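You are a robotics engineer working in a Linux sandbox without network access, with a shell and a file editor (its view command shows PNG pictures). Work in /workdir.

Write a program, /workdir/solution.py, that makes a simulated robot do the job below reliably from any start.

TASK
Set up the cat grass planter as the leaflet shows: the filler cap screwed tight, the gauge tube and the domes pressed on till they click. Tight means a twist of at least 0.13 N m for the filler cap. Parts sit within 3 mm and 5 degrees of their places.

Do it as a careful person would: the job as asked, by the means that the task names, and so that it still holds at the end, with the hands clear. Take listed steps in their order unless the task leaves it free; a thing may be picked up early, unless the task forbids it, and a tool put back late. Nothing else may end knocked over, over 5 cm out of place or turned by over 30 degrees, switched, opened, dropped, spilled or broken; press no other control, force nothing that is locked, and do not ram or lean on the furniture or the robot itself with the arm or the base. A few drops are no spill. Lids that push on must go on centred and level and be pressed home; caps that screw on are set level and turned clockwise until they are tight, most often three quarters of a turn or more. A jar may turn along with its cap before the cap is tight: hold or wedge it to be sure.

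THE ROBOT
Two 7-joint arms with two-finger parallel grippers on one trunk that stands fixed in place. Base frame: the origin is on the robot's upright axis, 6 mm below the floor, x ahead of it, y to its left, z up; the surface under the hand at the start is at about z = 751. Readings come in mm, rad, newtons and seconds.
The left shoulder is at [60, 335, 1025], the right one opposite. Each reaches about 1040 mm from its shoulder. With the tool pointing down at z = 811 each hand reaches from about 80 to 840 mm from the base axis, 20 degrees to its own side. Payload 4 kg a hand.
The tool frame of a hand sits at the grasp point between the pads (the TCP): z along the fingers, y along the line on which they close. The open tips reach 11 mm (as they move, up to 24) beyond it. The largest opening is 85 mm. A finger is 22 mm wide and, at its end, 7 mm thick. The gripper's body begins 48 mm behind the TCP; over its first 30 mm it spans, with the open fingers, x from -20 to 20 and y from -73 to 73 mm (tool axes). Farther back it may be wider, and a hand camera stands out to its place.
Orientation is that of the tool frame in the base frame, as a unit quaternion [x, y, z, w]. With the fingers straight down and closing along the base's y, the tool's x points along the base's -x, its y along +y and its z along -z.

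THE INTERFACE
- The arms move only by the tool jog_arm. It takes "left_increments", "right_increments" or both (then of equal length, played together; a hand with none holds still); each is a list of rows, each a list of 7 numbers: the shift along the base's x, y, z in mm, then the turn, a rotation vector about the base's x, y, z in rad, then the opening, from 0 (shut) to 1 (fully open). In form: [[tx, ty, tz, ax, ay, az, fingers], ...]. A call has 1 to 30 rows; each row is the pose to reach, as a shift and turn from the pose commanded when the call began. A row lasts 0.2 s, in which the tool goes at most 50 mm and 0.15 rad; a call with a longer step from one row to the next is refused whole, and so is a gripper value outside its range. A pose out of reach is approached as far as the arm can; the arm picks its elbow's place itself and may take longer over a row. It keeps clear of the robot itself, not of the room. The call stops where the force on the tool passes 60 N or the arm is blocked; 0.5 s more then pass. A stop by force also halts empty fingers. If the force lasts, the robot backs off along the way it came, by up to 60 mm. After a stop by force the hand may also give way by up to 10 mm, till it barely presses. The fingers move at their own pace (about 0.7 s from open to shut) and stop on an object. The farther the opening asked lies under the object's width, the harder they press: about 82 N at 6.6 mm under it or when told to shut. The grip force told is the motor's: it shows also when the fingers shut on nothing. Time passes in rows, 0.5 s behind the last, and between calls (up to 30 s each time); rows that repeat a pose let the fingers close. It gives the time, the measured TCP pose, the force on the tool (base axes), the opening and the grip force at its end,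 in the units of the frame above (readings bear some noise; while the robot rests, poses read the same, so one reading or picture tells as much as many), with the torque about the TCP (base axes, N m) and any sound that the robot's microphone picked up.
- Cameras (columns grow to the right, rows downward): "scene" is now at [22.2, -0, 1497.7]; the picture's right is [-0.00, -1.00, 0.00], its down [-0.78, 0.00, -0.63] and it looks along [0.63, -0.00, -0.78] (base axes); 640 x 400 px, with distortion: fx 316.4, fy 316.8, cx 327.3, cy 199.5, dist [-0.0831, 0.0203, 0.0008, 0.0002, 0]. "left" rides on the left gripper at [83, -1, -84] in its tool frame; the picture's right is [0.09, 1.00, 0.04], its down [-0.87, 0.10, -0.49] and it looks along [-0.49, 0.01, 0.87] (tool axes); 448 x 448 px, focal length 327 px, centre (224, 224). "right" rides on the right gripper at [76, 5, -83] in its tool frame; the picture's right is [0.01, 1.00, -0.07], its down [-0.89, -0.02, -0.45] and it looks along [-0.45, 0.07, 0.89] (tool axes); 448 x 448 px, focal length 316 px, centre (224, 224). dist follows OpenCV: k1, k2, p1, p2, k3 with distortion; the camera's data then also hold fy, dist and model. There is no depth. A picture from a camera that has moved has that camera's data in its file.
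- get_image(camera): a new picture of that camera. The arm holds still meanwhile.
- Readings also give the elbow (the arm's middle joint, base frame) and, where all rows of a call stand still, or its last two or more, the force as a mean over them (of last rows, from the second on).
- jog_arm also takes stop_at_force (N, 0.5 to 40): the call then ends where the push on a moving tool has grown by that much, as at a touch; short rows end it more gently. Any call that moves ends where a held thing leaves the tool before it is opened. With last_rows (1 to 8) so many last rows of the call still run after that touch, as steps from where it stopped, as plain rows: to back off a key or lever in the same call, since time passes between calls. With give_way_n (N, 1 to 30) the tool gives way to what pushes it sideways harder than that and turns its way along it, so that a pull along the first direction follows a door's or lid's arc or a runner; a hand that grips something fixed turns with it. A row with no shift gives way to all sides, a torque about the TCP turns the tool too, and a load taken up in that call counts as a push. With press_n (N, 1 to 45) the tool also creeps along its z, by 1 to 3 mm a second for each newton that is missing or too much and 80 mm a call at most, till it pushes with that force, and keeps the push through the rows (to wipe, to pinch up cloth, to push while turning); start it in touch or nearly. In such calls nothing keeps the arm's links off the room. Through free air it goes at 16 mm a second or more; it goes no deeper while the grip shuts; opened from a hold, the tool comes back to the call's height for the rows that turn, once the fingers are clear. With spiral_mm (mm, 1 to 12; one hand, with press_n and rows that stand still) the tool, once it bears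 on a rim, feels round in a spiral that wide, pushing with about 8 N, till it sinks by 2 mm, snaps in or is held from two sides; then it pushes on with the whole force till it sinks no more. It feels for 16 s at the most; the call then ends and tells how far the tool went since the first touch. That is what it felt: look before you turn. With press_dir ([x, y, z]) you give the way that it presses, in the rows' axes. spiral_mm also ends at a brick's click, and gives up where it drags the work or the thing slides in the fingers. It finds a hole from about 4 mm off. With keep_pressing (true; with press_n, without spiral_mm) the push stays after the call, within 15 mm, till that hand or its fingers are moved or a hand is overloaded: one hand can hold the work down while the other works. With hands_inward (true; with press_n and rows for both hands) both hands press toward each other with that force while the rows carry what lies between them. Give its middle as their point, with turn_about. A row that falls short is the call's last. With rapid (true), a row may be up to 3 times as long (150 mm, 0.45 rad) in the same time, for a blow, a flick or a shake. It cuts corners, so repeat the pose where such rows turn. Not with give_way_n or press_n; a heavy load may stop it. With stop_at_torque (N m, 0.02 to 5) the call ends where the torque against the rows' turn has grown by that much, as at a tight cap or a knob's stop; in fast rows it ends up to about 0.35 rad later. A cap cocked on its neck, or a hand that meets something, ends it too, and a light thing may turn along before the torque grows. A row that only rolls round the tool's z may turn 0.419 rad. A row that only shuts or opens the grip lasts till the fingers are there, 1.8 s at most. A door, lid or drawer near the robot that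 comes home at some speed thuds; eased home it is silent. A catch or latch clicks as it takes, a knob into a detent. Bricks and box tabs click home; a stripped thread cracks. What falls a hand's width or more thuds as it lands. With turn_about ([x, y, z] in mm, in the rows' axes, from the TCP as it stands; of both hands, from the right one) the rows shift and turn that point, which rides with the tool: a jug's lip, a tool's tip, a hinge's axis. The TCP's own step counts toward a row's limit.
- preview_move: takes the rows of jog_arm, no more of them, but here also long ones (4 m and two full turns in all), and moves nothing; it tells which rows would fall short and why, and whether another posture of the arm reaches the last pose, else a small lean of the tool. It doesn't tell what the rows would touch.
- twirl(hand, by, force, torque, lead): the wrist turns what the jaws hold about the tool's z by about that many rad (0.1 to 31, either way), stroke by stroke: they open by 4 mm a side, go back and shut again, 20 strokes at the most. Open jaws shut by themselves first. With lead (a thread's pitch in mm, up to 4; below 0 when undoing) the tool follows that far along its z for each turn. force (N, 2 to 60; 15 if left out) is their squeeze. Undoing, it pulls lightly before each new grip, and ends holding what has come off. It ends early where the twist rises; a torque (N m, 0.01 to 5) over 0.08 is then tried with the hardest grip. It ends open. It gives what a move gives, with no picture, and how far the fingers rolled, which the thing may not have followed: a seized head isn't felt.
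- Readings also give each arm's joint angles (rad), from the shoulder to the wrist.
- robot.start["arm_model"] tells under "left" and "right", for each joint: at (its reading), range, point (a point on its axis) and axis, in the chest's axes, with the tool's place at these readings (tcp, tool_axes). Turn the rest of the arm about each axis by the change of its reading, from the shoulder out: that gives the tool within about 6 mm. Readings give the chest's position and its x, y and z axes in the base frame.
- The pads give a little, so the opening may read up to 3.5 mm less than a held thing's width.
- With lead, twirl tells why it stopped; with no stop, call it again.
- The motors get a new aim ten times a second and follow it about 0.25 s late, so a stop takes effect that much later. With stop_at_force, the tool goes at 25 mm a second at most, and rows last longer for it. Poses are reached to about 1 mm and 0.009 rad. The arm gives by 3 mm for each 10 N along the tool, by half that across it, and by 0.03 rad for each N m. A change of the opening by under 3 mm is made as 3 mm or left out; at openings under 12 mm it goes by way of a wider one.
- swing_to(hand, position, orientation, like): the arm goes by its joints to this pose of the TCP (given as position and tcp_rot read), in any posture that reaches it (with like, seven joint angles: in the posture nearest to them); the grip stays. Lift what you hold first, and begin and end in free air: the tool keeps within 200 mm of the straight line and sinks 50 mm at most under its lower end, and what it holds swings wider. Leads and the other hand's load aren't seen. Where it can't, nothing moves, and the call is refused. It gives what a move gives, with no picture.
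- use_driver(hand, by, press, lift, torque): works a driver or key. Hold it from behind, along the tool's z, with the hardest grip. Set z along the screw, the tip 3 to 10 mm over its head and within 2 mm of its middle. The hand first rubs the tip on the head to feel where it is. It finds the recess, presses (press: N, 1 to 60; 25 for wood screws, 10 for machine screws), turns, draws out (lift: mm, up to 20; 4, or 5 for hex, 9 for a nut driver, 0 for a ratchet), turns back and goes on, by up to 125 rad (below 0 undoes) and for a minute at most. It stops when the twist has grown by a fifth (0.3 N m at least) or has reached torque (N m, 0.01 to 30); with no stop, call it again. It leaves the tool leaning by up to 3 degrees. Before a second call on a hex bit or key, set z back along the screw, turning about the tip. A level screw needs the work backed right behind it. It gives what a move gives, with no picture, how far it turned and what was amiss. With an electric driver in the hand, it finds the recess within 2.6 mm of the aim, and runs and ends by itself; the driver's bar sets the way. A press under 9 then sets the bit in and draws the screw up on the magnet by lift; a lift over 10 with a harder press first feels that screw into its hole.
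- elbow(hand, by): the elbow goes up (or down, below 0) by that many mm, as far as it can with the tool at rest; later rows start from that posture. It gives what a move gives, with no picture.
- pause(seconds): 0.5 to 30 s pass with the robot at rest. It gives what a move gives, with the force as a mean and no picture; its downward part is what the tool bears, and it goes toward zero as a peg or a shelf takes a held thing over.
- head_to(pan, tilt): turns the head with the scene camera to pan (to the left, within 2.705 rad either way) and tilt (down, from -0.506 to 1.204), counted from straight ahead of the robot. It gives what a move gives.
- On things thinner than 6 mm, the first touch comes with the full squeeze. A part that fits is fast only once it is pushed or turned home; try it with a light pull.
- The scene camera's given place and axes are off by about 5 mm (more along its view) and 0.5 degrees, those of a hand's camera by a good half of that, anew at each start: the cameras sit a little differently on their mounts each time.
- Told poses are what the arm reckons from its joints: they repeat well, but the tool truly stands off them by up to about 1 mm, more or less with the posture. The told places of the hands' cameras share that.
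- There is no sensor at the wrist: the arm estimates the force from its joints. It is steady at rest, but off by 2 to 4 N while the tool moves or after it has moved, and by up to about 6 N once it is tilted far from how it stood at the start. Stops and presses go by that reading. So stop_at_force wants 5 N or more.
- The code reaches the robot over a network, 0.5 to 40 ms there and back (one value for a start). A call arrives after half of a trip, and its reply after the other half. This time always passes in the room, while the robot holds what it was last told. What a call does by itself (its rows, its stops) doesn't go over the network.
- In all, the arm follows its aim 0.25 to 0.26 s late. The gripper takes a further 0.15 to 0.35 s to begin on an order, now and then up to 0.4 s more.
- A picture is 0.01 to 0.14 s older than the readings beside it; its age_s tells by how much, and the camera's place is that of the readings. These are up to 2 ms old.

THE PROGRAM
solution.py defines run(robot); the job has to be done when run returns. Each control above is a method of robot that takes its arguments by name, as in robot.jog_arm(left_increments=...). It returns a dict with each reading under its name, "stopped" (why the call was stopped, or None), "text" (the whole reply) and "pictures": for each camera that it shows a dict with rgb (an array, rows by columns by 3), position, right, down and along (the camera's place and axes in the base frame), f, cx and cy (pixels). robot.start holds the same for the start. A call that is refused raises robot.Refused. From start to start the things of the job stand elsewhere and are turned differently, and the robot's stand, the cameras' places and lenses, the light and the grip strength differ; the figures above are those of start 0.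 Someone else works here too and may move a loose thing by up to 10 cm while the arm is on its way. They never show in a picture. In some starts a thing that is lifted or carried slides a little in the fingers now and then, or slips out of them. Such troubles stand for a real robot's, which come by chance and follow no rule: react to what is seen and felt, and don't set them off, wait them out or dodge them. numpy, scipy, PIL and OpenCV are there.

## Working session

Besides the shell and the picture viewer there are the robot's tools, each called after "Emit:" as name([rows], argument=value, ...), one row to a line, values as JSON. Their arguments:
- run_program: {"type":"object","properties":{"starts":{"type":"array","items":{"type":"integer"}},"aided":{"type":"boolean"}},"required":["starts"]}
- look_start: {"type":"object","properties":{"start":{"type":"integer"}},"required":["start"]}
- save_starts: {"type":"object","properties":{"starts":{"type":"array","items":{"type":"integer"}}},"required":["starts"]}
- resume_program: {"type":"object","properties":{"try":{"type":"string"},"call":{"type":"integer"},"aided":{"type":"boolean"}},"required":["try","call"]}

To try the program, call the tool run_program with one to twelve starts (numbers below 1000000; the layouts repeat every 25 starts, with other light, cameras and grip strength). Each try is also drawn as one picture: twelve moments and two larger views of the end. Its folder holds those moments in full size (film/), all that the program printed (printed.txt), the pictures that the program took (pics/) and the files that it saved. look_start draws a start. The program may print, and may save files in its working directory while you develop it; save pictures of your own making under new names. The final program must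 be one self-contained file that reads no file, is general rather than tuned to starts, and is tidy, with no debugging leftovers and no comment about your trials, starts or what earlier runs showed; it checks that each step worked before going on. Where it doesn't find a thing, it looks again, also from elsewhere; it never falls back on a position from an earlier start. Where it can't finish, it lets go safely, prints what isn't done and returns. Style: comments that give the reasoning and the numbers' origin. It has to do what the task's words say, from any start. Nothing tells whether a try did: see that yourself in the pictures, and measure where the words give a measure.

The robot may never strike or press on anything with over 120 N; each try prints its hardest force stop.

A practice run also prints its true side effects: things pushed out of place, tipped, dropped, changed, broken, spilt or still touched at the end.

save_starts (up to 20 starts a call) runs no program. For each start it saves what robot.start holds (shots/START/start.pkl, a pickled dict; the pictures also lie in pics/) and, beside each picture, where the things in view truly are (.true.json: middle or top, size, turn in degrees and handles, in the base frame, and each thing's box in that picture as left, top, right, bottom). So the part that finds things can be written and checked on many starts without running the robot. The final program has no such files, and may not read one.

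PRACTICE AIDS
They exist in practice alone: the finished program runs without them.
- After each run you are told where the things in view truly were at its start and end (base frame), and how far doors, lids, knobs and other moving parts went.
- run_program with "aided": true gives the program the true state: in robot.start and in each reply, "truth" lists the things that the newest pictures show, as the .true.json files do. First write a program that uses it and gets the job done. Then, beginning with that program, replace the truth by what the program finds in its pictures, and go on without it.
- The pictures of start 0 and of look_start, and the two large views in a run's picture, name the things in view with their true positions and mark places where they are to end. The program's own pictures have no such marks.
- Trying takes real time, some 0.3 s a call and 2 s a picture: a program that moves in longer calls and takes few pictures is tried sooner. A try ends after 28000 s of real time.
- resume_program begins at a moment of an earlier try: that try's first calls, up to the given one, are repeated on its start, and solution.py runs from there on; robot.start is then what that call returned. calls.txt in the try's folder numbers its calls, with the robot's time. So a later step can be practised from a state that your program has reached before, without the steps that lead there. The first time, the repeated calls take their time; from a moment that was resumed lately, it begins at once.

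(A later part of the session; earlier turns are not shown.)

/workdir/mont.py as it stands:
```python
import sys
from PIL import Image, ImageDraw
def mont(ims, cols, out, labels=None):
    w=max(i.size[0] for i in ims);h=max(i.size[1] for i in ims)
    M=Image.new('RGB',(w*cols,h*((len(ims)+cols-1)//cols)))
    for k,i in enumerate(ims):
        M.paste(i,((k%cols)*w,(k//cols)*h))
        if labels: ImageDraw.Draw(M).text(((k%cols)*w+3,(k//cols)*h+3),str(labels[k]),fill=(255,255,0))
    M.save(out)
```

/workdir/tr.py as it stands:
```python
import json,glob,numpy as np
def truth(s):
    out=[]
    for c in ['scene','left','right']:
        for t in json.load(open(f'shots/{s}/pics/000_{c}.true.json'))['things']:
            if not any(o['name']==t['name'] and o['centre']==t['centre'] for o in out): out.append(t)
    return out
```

View /workdir/pics/a.png

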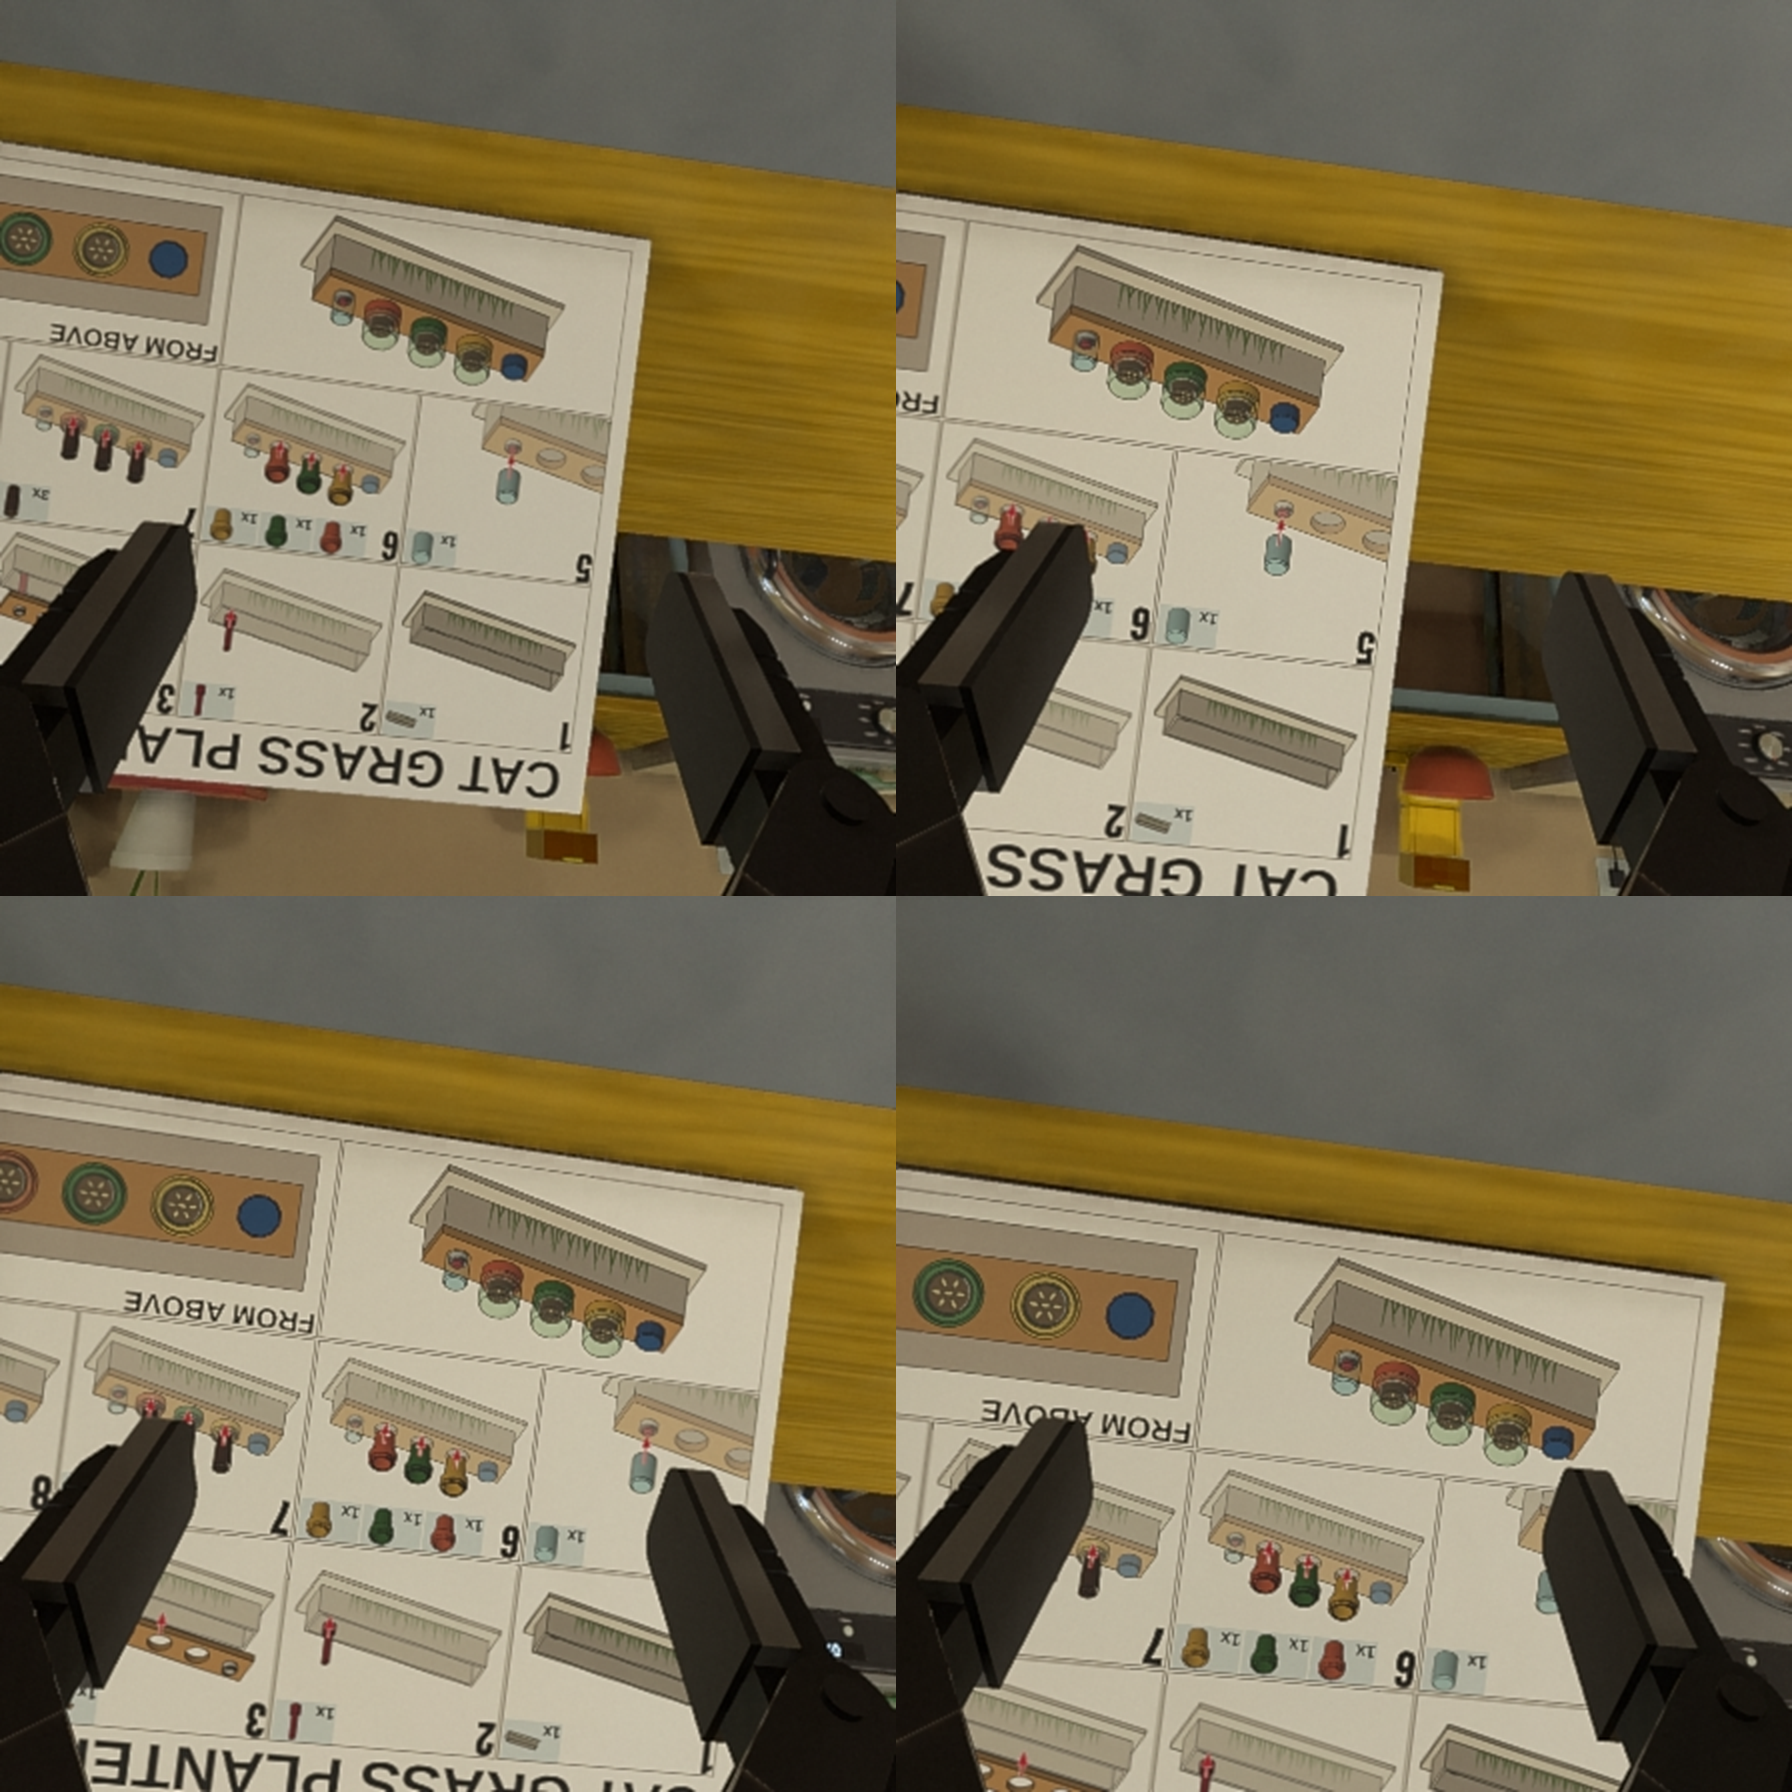

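View /workdir/runs/004_start0/film.png

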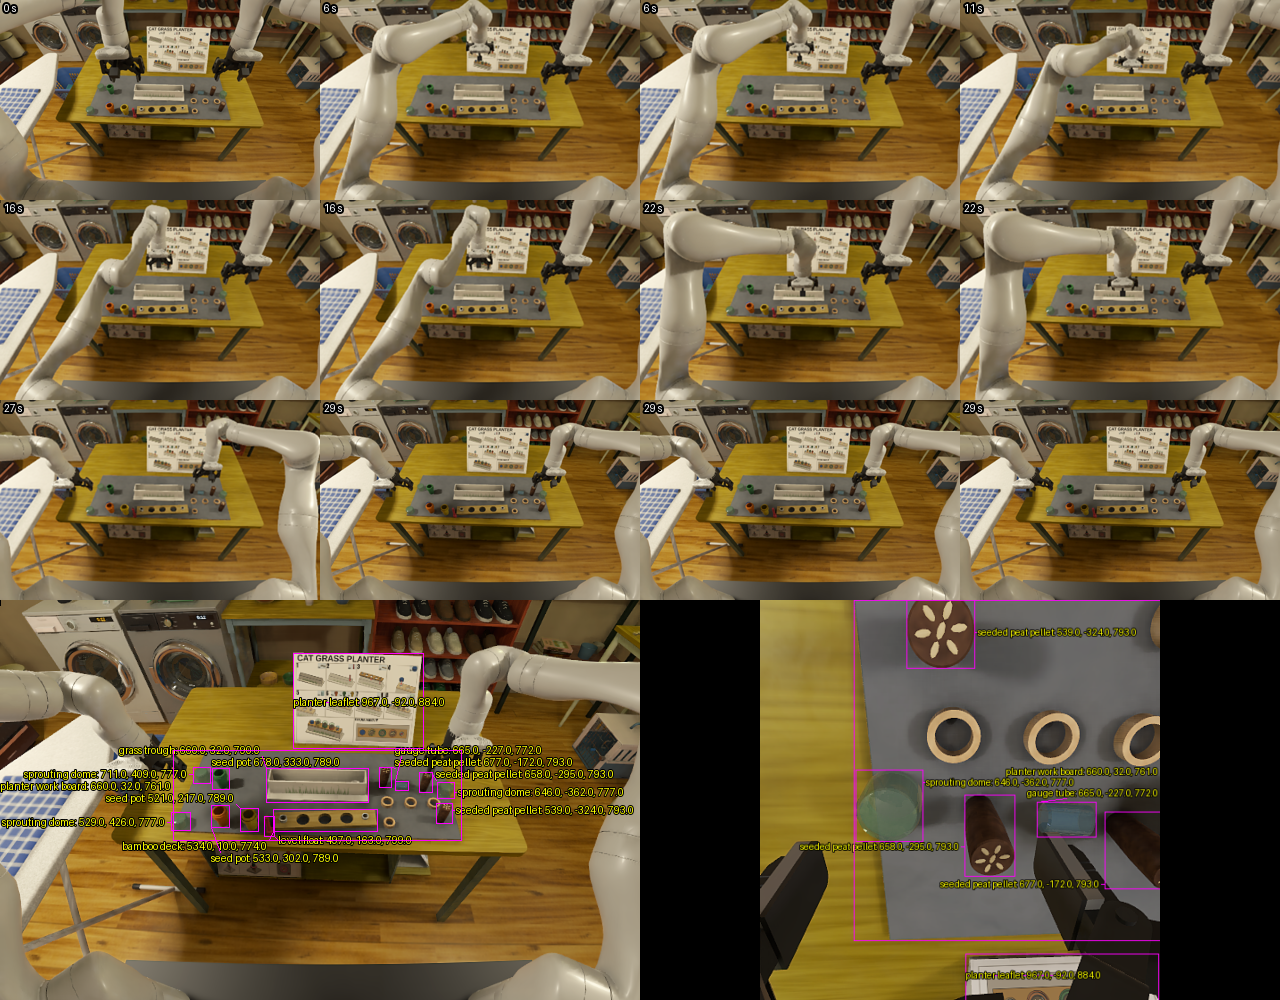

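```bash
cd /workdir; python3 -c "
from mont import *
P='runs/004_start0/pics/'
mont([Image.open(P+x+'.png').resize((672,672),Image.LANCZOS) for x in ['017_left','020_left','024_left','027_left','029_left','031_left','034_right','036_right']],3,'pics/a.png')
"
```

```text
(no output)
```

View /workdir/pics/a.png

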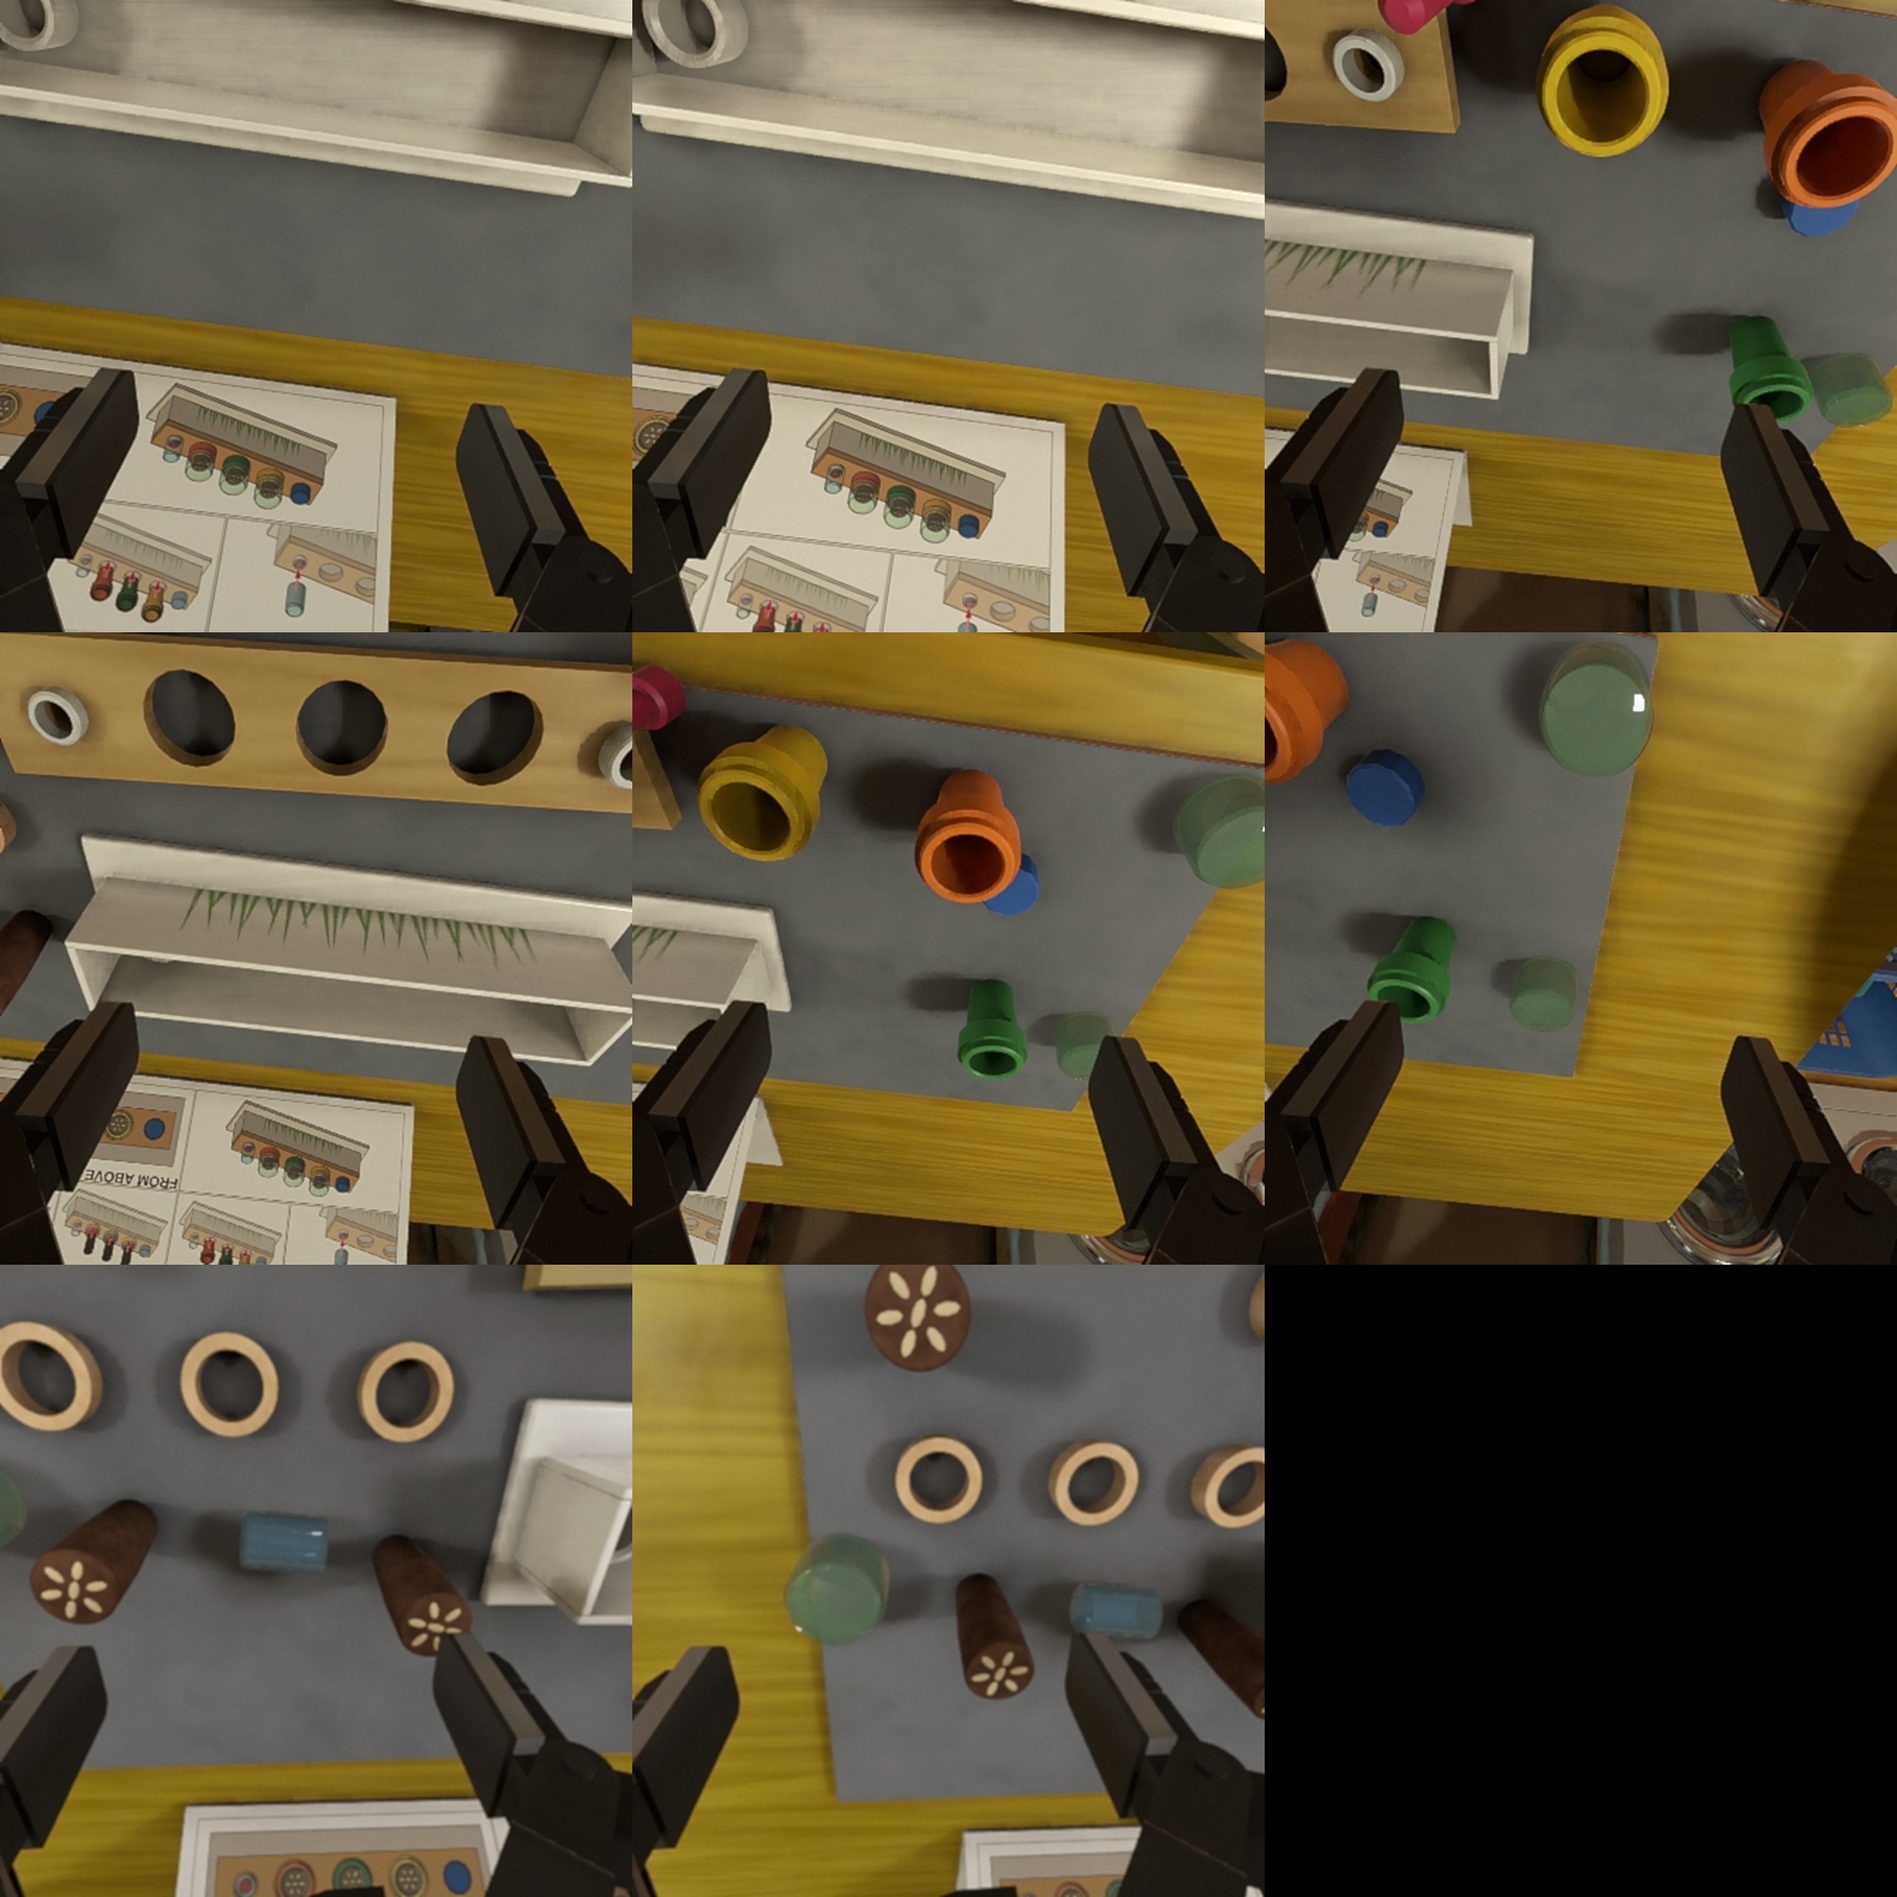

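```bash
cd /workdir; python3 -c "
import pickle,numpy as np
np.set_printoptions(suppress=True,precision=2,linewidth=200)
for s in list(range(0,14))+[25,26]:
    d=pickle.load(open(f'shots/{s}/start.pkl','rb'))
    print(s,np.round(d['left_position']),np.array(d['left_joint angles']),np.round(d['right_position']),np.array(d['right_joint angles']))
from scipy.spatial.transform import Rotation as R
for s in range(0,8):
    d=pickle.load(open(f'shots/{s}/start.pkl','rb'))
    for h in ['left','right']:
        p=d['pictures'][h]; Rt=R.from_quat(d[h+'_tcp_rot']).as_matrix()
        print(s,h,Rt.T@(p['position']-d[h+'_position']),Rt.T@p['along'],Rt.T@p['right'],p['f'],p['cx'],p['cy'],p['rgb'].shape,p.get('dist'),end=' | ')
    print(d['pictures']['scene']['f'])
"
python3 -c "
from mont import *
import pickle,numpy as np,json
from tr import *
ims=[]
for s in range(40):
    d=pickle.load(open(f'shots/{s}/start.pkl','rb')); p=d['pictures']['scene']
    T=[t for t in truth(s) if 'trough' in t['name'] or 'board' in t['name']]
    if not T: continue
    c=np.array(T[0]['centre']);a=np.radians(T[0]['yaw']+90)
    X=c+np.array([np.cos(a)*270+np.sin(a)*100,np.sin(a)*270-np.cos(a)*100,0]);X[2]=850
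    v=X-p['position'];u=p['cx']+p['f']*(v@p['right'])/(v@p['along']);w=p['cy']+p['f']*(v@p['down'])/(v@p['along'])
    ims.append(Image.fromarray(p['rgb']).crop((int(u-70),int(w-35),int(u+70),int(w+35))).resize((350,175),Image.LANCZOS))
mont(ims,5,'pics/a.png')
"
```

```text
0 [ 437.  140. 1105.] [ 0.07  0.31 -0.56  1.35  0.16  1.53  2.52] [ 478. -259. 1070.] [-0.57  0.53 -1.23  1.43  0.49  1.52  2.51]
1 [ 531.  114. 1010.] [ 0.1   0.6  -0.59  1.25  0.33  1.39  2.47] [ 455. -401. 1054.] [ 0.72  0.43  1.34  1.6  -0.42  1.45 -2.49]
2 [ 452.   82. 1080.] [ 0.34  0.39 -0.35  1.28  0.13  1.49  2.47] [ 406. -216. 1087.] [-0.55  0.28 -1.12  1.57  0.25  1.45  2.55]
3 [ 486.  244. 1065.] [-0.47  0.5  -1.1   1.41  0.44  1.49  2.54] [ 520. -160. 1039.] [-0.04  0.53 -0.68  1.29  0.33  1.44  2.52]
4 [ 501.  210. 1042.] [-0.18  0.45 -0.69  1.4   0.28  1.39  2.62] [ 435. -150. 1057.] [-0.02  0.33 -0.65  1.5   0.2   1.38  2.5 ]
5 [ 495.  223. 1038.] [-0.35  0.5  -0.94  1.44  0.4   1.41  2.54] [ 435. -148. 1049.] [-0.05  0.35 -0.71  1.51  0.23  1.36  2.47]
6 [ 375.  -27. 1054.] [ 0.98  0.41  0.22  1.33 -0.09  1.42  2.37] [ 487. -472. 1069.] [ 0.34  0.46  1.06  1.4  -0.39  1.51 -2.44]
7 [ 476.  261. 1044.] [-0.55  0.5  -1.12  1.51  0.45  1.42  2.55] [ 488. -239. 1057.] [-0.36  0.44 -0.88  1.43  0.34  1.43  2.62]
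8 [ 483.  250. 1051.] [-0.41  0.43 -0.91  1.46  0.34  1.41  2.63] [ 428. -168. 1074.] [-0.23  0.33 -0.89  1.49  0.26  1.44  2.47]
9 [ 431.  160. 1061.] [-0.07  0.31 -0.69  1.51  0.2   1.39  2.52] [ 476. -261. 1088.] [-0.59  0.53 -1.28  1.39  0.51  1.58  2.5 ]
10 [ 511.  186. 1019.] [-0.13  0.51 -0.71  1.4   0.33  1.35  2.55] [ 492. -230. 1006.] [-0.47  0.62 -1.18  1.52  0.58  1.38  2.39]
11 [ 534.   99. 1004.] [ 0.18  0.61 -0.51  1.23  0.29  1.38  2.48] [ 409. -210. 1086.] [-0.52  0.3  -1.13  1.55  0.27  1.46  2.52]
12 [ 451.  303. 1061.] [-0.74  0.41 -1.17  1.55  0.38  1.43  2.68] [ 532. -110. 1027.] [ 0.12  0.59 -0.59  1.2   0.32  1.44  2.47]
13 [ 517.  168. 1042.] [-0.12  0.55 -0.81  1.3   0.39  1.45  2.48] [ 473. -268. 1041.] [-0.62  0.55 -1.25  1.53  0.52  1.44  2.49]
25 [ 524.  147. 1024.] [-0.04  0.58 -0.74  1.29  0.38  1.41  2.46] [ 465. -281. 1100.] [-0.65  0.46 -1.23  1.4   0.43  1.57  2.61]
26 [ 452.   84. 1056.] [ 0.33  0.4  -0.36  1.35  0.14  1.42  2.46] [ 532. -467. 1015.] [ 0.26  0.57  0.94  1.38 -0.46  1.41 -2.47]
0 left [ 82.3   0.2 -83.8] [-0.49  0.01  0.87] [0.09 1.   0.04] 327.0 224.0 224.0 (448, 448, 3) None | 0 right [ 75.53   4.9  -83.85] [-0.45  0.07  0.89] [ 0.01  1.   -0.07] 315.8 224.0 224.0 (448, 448, 3) None | 316.4
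1 left [ 74.2  -4.1 -81. ] [-0.46 -0.05  0.89] [-0.06  1.    0.02] 283.3 224.0 224.0 (448, 448, 3) None | 1 right [ 79.6   2.4 -85.4] [-0.39 -0.01  0.92] [-0.03  1.   -0.  ] 335.7 224.0 224.0 (448, 448, 3) None | 273.3
2 left [ 74.6   0.8 -79.4] [-0.43 -0.03  0.9 ] [-0.08  1.   -0.  ] 291.0 224.0 224.0 (448, 448, 3) None | 2 right [ 79.5    0.47 -85.9 ] [-0.42  0.03  0.91] [-0.06  1.   -0.06] 285.8 224.0 224.0 (448, 448, 3) None | 272.0
3 left [ 74.14   3.7  -80.85] [-0.45  0.03  0.89] [-0.04  1.   -0.05] 325.6 224.0 224.0 (448, 448, 3) None | 3 right [ 84.27   3.33 -83.13] [-0.47 -0.03  0.88] [-0.1   1.   -0.02] 349.7 224.0 224.0 (448, 448, 3) None | 298.1
4 left [ 82.7   0.  -85.4] [-0.44  0.03  0.9 ] [0.09 1.   0.01] 294.2 224.0 224.0 (448, 448, 3) None | 4 right [ 77.3   2.9 -82.3] [-0.36  0.06  0.93] [ 0.02  1.   -0.05] 317.6 224.0 224.0 (448, 448, 3) None | 299.0
5 left [ 80.3   -0.26 -82.7 ] [-0.39 -0.01  0.92] [0.06 1.   0.04] 345.6 224.0 224.0 (448, 448, 3) None | 5 right [ 76.7   3.2 -85.4] [-0.46 -0.01  0.89] [-0.04  1.   -0.01] 343.3 224.0 224.0 (448, 448, 3) None | 338.8
6 left [ 78.99   3.3  -79.91] [-0.45  0.01  0.9 ] [ 0.    1.   -0.01] 351.7 224.0 224.0 (448, 448, 3) None | 6 right [ 79.22   1.38 -87.16] [-0.41 -0.05  0.91] [0.07 0.99 0.09] 347.7 224.0 224.0 (448, 448, 3) None | 313.6
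7 left [ 75.5   -0.05 -83.8 ] [-0.35  0.07  0.93] [ 0.07  1.   -0.05] 332.7 224.0 224.0 (448, 448, 3) None | 7 right [ 81.31   2.54 -84.8 ] [-0.47  0.06  0.88] [-0.03  1.   -0.08] 344.0 224.0 224.0 (448, 448, 3) None | 332.1
```

View /workdir/pics/a.png

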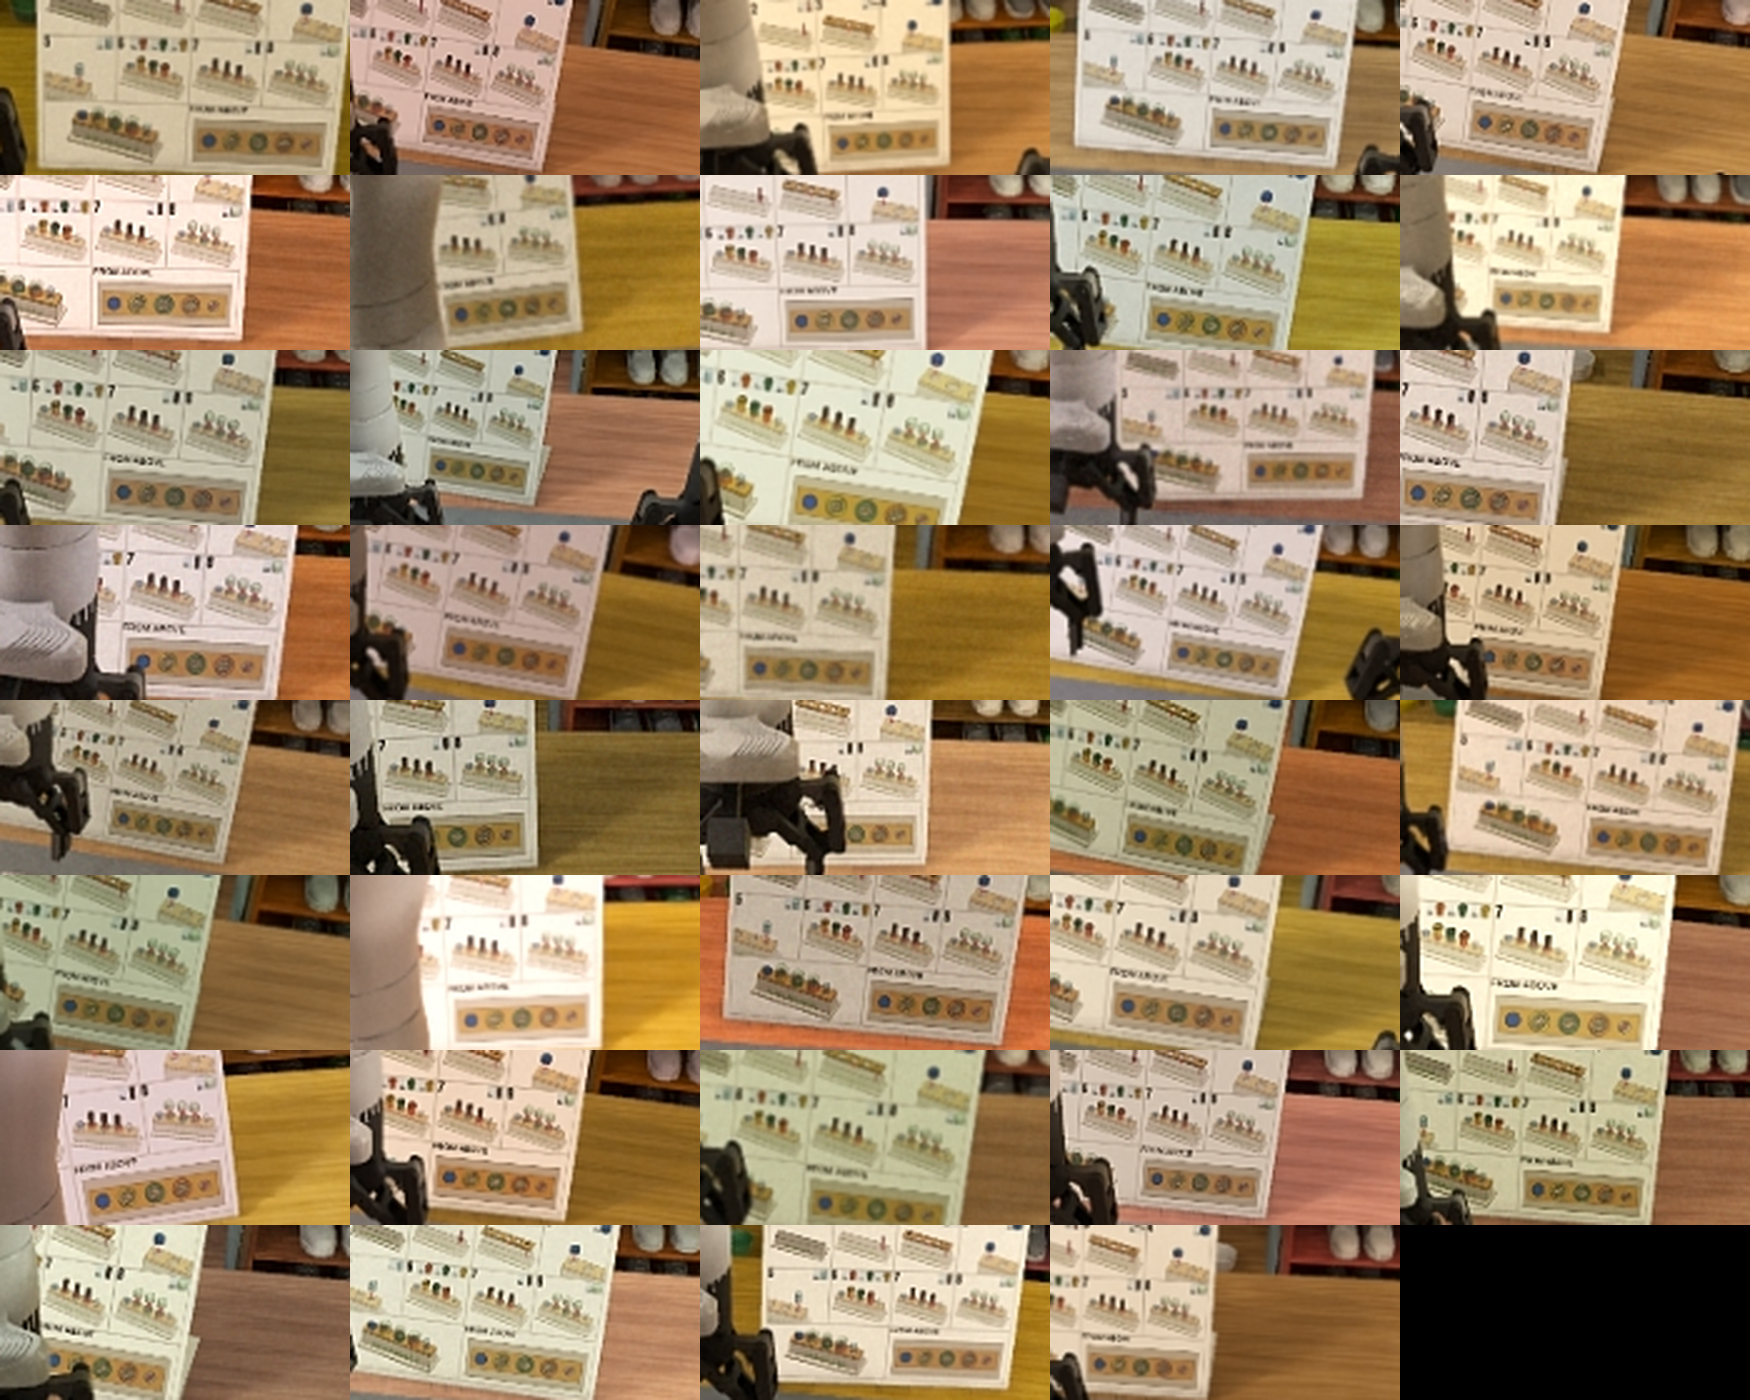

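```bash
mkdir -p /workdir/exp; cd /workdir; cat > exp/lib0.py <<'E'
import numpy as np, pickle
from scipy.spatial.transform import Rotation as Rot
np.set_printoptions(suppress=True,precision=2,linewidth=200)
rad=np.radians
def frame(yaw,tilt):
    return Rot.from_euler('ZY',[yaw,-tilt]).as_matrix()@np.diag([1.,-1,-1])
LOG=[]
class Hand:
    def __init__(s,robot,name):
        s.robot,s.name=robot,name; s.r=robot.start
        m=robot.start.get('arm_model')
        s.p=s.pos.copy(); s.R=s.rot.copy(); s.grip=s.r[name+'_finger_gap']/85.2 if s.r[name+'_finger_gap']<84 else 1
        s.tilt=np.arctan2(s.R[2,0],-s.R[2,2]); s.yaw=np.arctan2(s.R[0,1],-s.R[1,1])
        if abs(s.yaw)>3.1:
            j=s.r[name+'_joint angles'][6]; s.yaw=np.pi*np.sign(j)*(-1 if name=='left' else 1)
    pos=property(lambda s:np.array(s.r[s.name+'_position']))
    rot=property(lambda s:Rot.from_quat(s.r[s.name+'_tcp_rot']).as_matrix())
    gap=property(lambda s:s.r[s.name+'_finger_gap'])
    force=property(lambda s:np.array(s.r[s.name+'_contact_force']))
    def jog(s,rows,**k):
        s.r=s.robot.jog_arm(**{s.name+'_increments':[[float(x) for x in r] for r in rows]},**k); return s.r
    def go(s,p=None,yaw=None,tilt=None,grip=None,step=45,still=1,**k):
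        p=s.p if p is None else np.array(p,float); yaw=s.yaw if yaw is None else yaw; tilt=s.tilt if tilt is None else tilt
        if grip is not None: s.grip=grip
        N=int(max(np.linalg.norm(p-s.p)/step,np.hypot(yaw-s.yaw,tilt-s.tilt)/0.135))+1
        P=[(s.p+(p-s.p)*t,frame(s.yaw+(yaw-s.yaw)*t,s.tilt+(tilt-s.tilt)*t)) for t in np.arange(1,N+1)/N]
        P+=[P[-1]]*still
        s.yaw,s.tilt=yaw,tilt
        for i in range(0,len(P),20):
            C=P[i:i+20]
            s.jog([[*(q-s.p),*Rot.from_matrix(R@s.R.T).as_rotvec(),s.grip] for q,R in C],**k)
            s.p,s.R=C[-1]
            if s.r['stopped'] or np.linalg.norm(s.pos-s.p)>4:
                print('  !!',s.name,'short',s.p,s.pos,s.r['stopped'],s.r['text'][:300].split('clock')[0]); s.p,s.R=s.pos,s.rot
                s.tilt=np.arctan2(s.R[2,0],-s.R[2,2]); y=np.arctan2(s.R[0,1],-s.R[1,1]); s.yaw+=(y-s.yaw+np.pi)%(2*np.pi)-np.pi
                return False
        return True
    def err(s): return s.pos-s.p, np.degrees(Rot.from_matrix(s.rot@s.R.T).as_rotvec())
    def pic(s,tag='',cam=None):
        cam=cam or s.name
        r=s.robot.get_image(camera=cam); d=dict(r['pictures'][cam]); d.update(tag=tag,cam=cam,truth=r.get('truth'))
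        for h in('left','right'):
            d[h+'_p']=np.array(r[h+'_position']); d[h+'_q']=r[h+'_tcp_rot']; d[h+'_gap']=r[h+'_finger_gap']; d[h+'_j']=r[h+'_joint angles']
        LOG.append(d); return d
    def look(s,X,yaw,tilt,dist,tag=''):
        R=frame(rad(yaw),rad(tilt)); a=rad(18)
        cam=np.array([79,0,-84.]); d=np.array([-np.sin(a),0,np.cos(a)])
        p=np.array(X)-R@(cam+d*dist)
        s.go(p,rad(yaw),rad(tilt)); print(tag,yaw,tilt,p,*s.err(),np.array(s.r[s.name+'_joint angles'])); return s.pic(tag)
def dump(n='log.pkl'): pickle.dump(LOG,open(n,'wb'))
E
cat > exp/e1.py <<'E'
def run(robot):
    L,R=Hand(robot,'left'),Hand(robot,'right')
    R.go([380,-480,1050],rad(-20),rad(15)); L.go([380,480,1050],rad(20),rad(15))
    L.pic('scene','scene')
    for X,tag in [([663,130,800],'trL'),([660,32,800],'trM')]:
        for yaw,tilt,d in [(-20,20,300),(-80,10,260),(50,10,260),(-20,40,300)]:
            L.look(X,yaw,tilt,d,tag)
    L.look([656,-80,800],-35,30,260,'trR')
    for X,tag in [([530,125,780],'deckL'),([534,10,780],'deckM'),([538,-105,780],'deckR'),([497,163,800],'float'),([521,217,790],'pot'),([575,328,770],'cap'),([529,426,777],'dome')]:
        for yaw,tilt,d in [(-20,20,250),(-100,0,240),(70,0,240),(0,-10,240)]:
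            if tag=='deckR' and tilt<10: tilt+=15
            L.look(X,yaw,tilt,d,tag)
    L.go([380,480,1050],rad(20),rad(15))
    for X,tag in [([656,-80,800],'trR'),([665,-227,772],'tube'),([539,-324,793],'pellet'),([646,-362,777],'dome')]:
        for yaw,tilt,d in [(20,20,250),(100,5,240),(-70,5,240),(0,0,240),(20,45,260)]:
            R.look(X,yaw,tilt,d,tag)
    R.look([660,32,800],30,20,300,'trM'); R.look([660,32,800],80,20,300,'trM');R.look([660,32,800],-10,30,300,'trM')
    dump()
E
cat exp/lib0.py exp/e1.py > solution.py
```

```text
(no output)
```

Emit:
run_program(starts=[0])

```text
start 0: the program crashed; ended at 13 s after 5 calls; force stops 0; side effects: none; picture: runs/005_start0/film.png
truly, at the start (base frame, mm): level float middle [497.0, 163.0, 799.0], turned 62.0 degrees; bamboo deck middle [534.0, 10.0, 774.0], turned -88.0 degrees; seed pot middle [521.0, 217.0, 789.0], turned 97.0 degrees; seeded peat pellet middle [677.0, -172.0, 793.0], turned -107.0 degrees; seed pot middle [678.0, 333.0, 789.0], turned -117.0 degrees; seeded peat pellet middle [658.0, -295.0, 793.0], turned -20.0 degrees; seed pot middle [533.0, 302.0, 789.0], turned -82.0 degrees; seeded peat pellet middle [539.0, -324.0, 793.0], turned -22.0 degrees; filler cap middle [575.0, 328.0, 768.0], turned -110.0 degrees; gauge tube middle [665.0, -227.0, 772.0], turned 173.0 degrees; sprouting dome middle [711.0, 409.0, 777.0], turned 106.0 degrees; sprouting dome middle [529.0, 426.0, 777.0], turned -38.0 degrees; sprouting dome middle [646.0, -362.0, 777.0], turned 150.0 degrees; grass trough middle [660.0, 32.0, 790.0], turned -92.0 degrees; planter work board middle [660.0, 32.0, 761.0], turned -92.0 degrees
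truly, at the end (base frame, mm): level float middle [497.0, 163.0, 799.0], turned 62.0 degrees; bamboo deck middle [534.0, 10.0, 774.0], turned -88.0 degrees; seed pot middle [521.0, 217.0, 789.0], turned 97.0 degrees; seeded peat pellet middle [677.0, -172.0, 793.0], turned -107.0 degrees; seed pot middle [678.0, 333.0, 789.0], turned -117.0 degrees; seeded peat pellet middle [658.0, -295.0, 793.0], turned -20.0 degrees; seed pot middle [533.0, 302.0, 789.0], turned -82.0 degrees; seeded peat pellet middle [539.0, -324.0, 793.0], turned -22.0 degrees; filler cap middle [575.0, 328.0, 768.0], turned -110.0 degrees; gauge tube middle [665.0, -227.0, 772.0], turned 173.0 degrees; sprouting dome middle [711.0, 409.0, 777.0], turned 106.0 degrees; sprouting dome middle [529.0, 426.0, 777.0], turned -38.0 degrees; sprouting dome middle [646.0, -362.0, 777.0], turned 150.0 degrees; tea towel middle [431.0, 818.0, 889.0], its own corners [[269.0, 937.0, 887.0], [270.0, 933.0, 888.0], [277.0, 934.0, 890.0], [282.0, 934.0, 892.0]], 27% lying open; ironing board middle [331.0, 820.0, 445.0], turned -2.0 degrees
Traceback (most recent call last):
  File "solution.py", line 54, in run
    L.pic('scene','scene')
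    ~~~~~^^^^^^^^^^^^^^^^^
  File "solution.py", line 43, in pic
    d[h+'_p']=np.array(r[h+'_position']); d[h+'_q']=r[h+'_tcp_rot']; d[h+'_gap']=r[h+'_finger_gap']; d[h+'_j']=r[h+'_joint angles']
                       ~^^^^^^^^^^^^^^^
KeyError: 'left_position'
```

```bash
cd /workdir; python3 - <<'E'
s=open('exp/lib0.py').read()
s=s.replace("d.update(tag=tag,cam=cam,truth=r.get('truth'))\n","d.update(tag=tag,cam=cam,truth=r.get('truth'))\n        if not LOG: print(r.keys(),r['text'])\n        r=s.r\n")
open('exp/lib0.py','w').write(s)
E
cat exp/lib0.py exp/e1.py > solution.py
```

```text
(no output)
```

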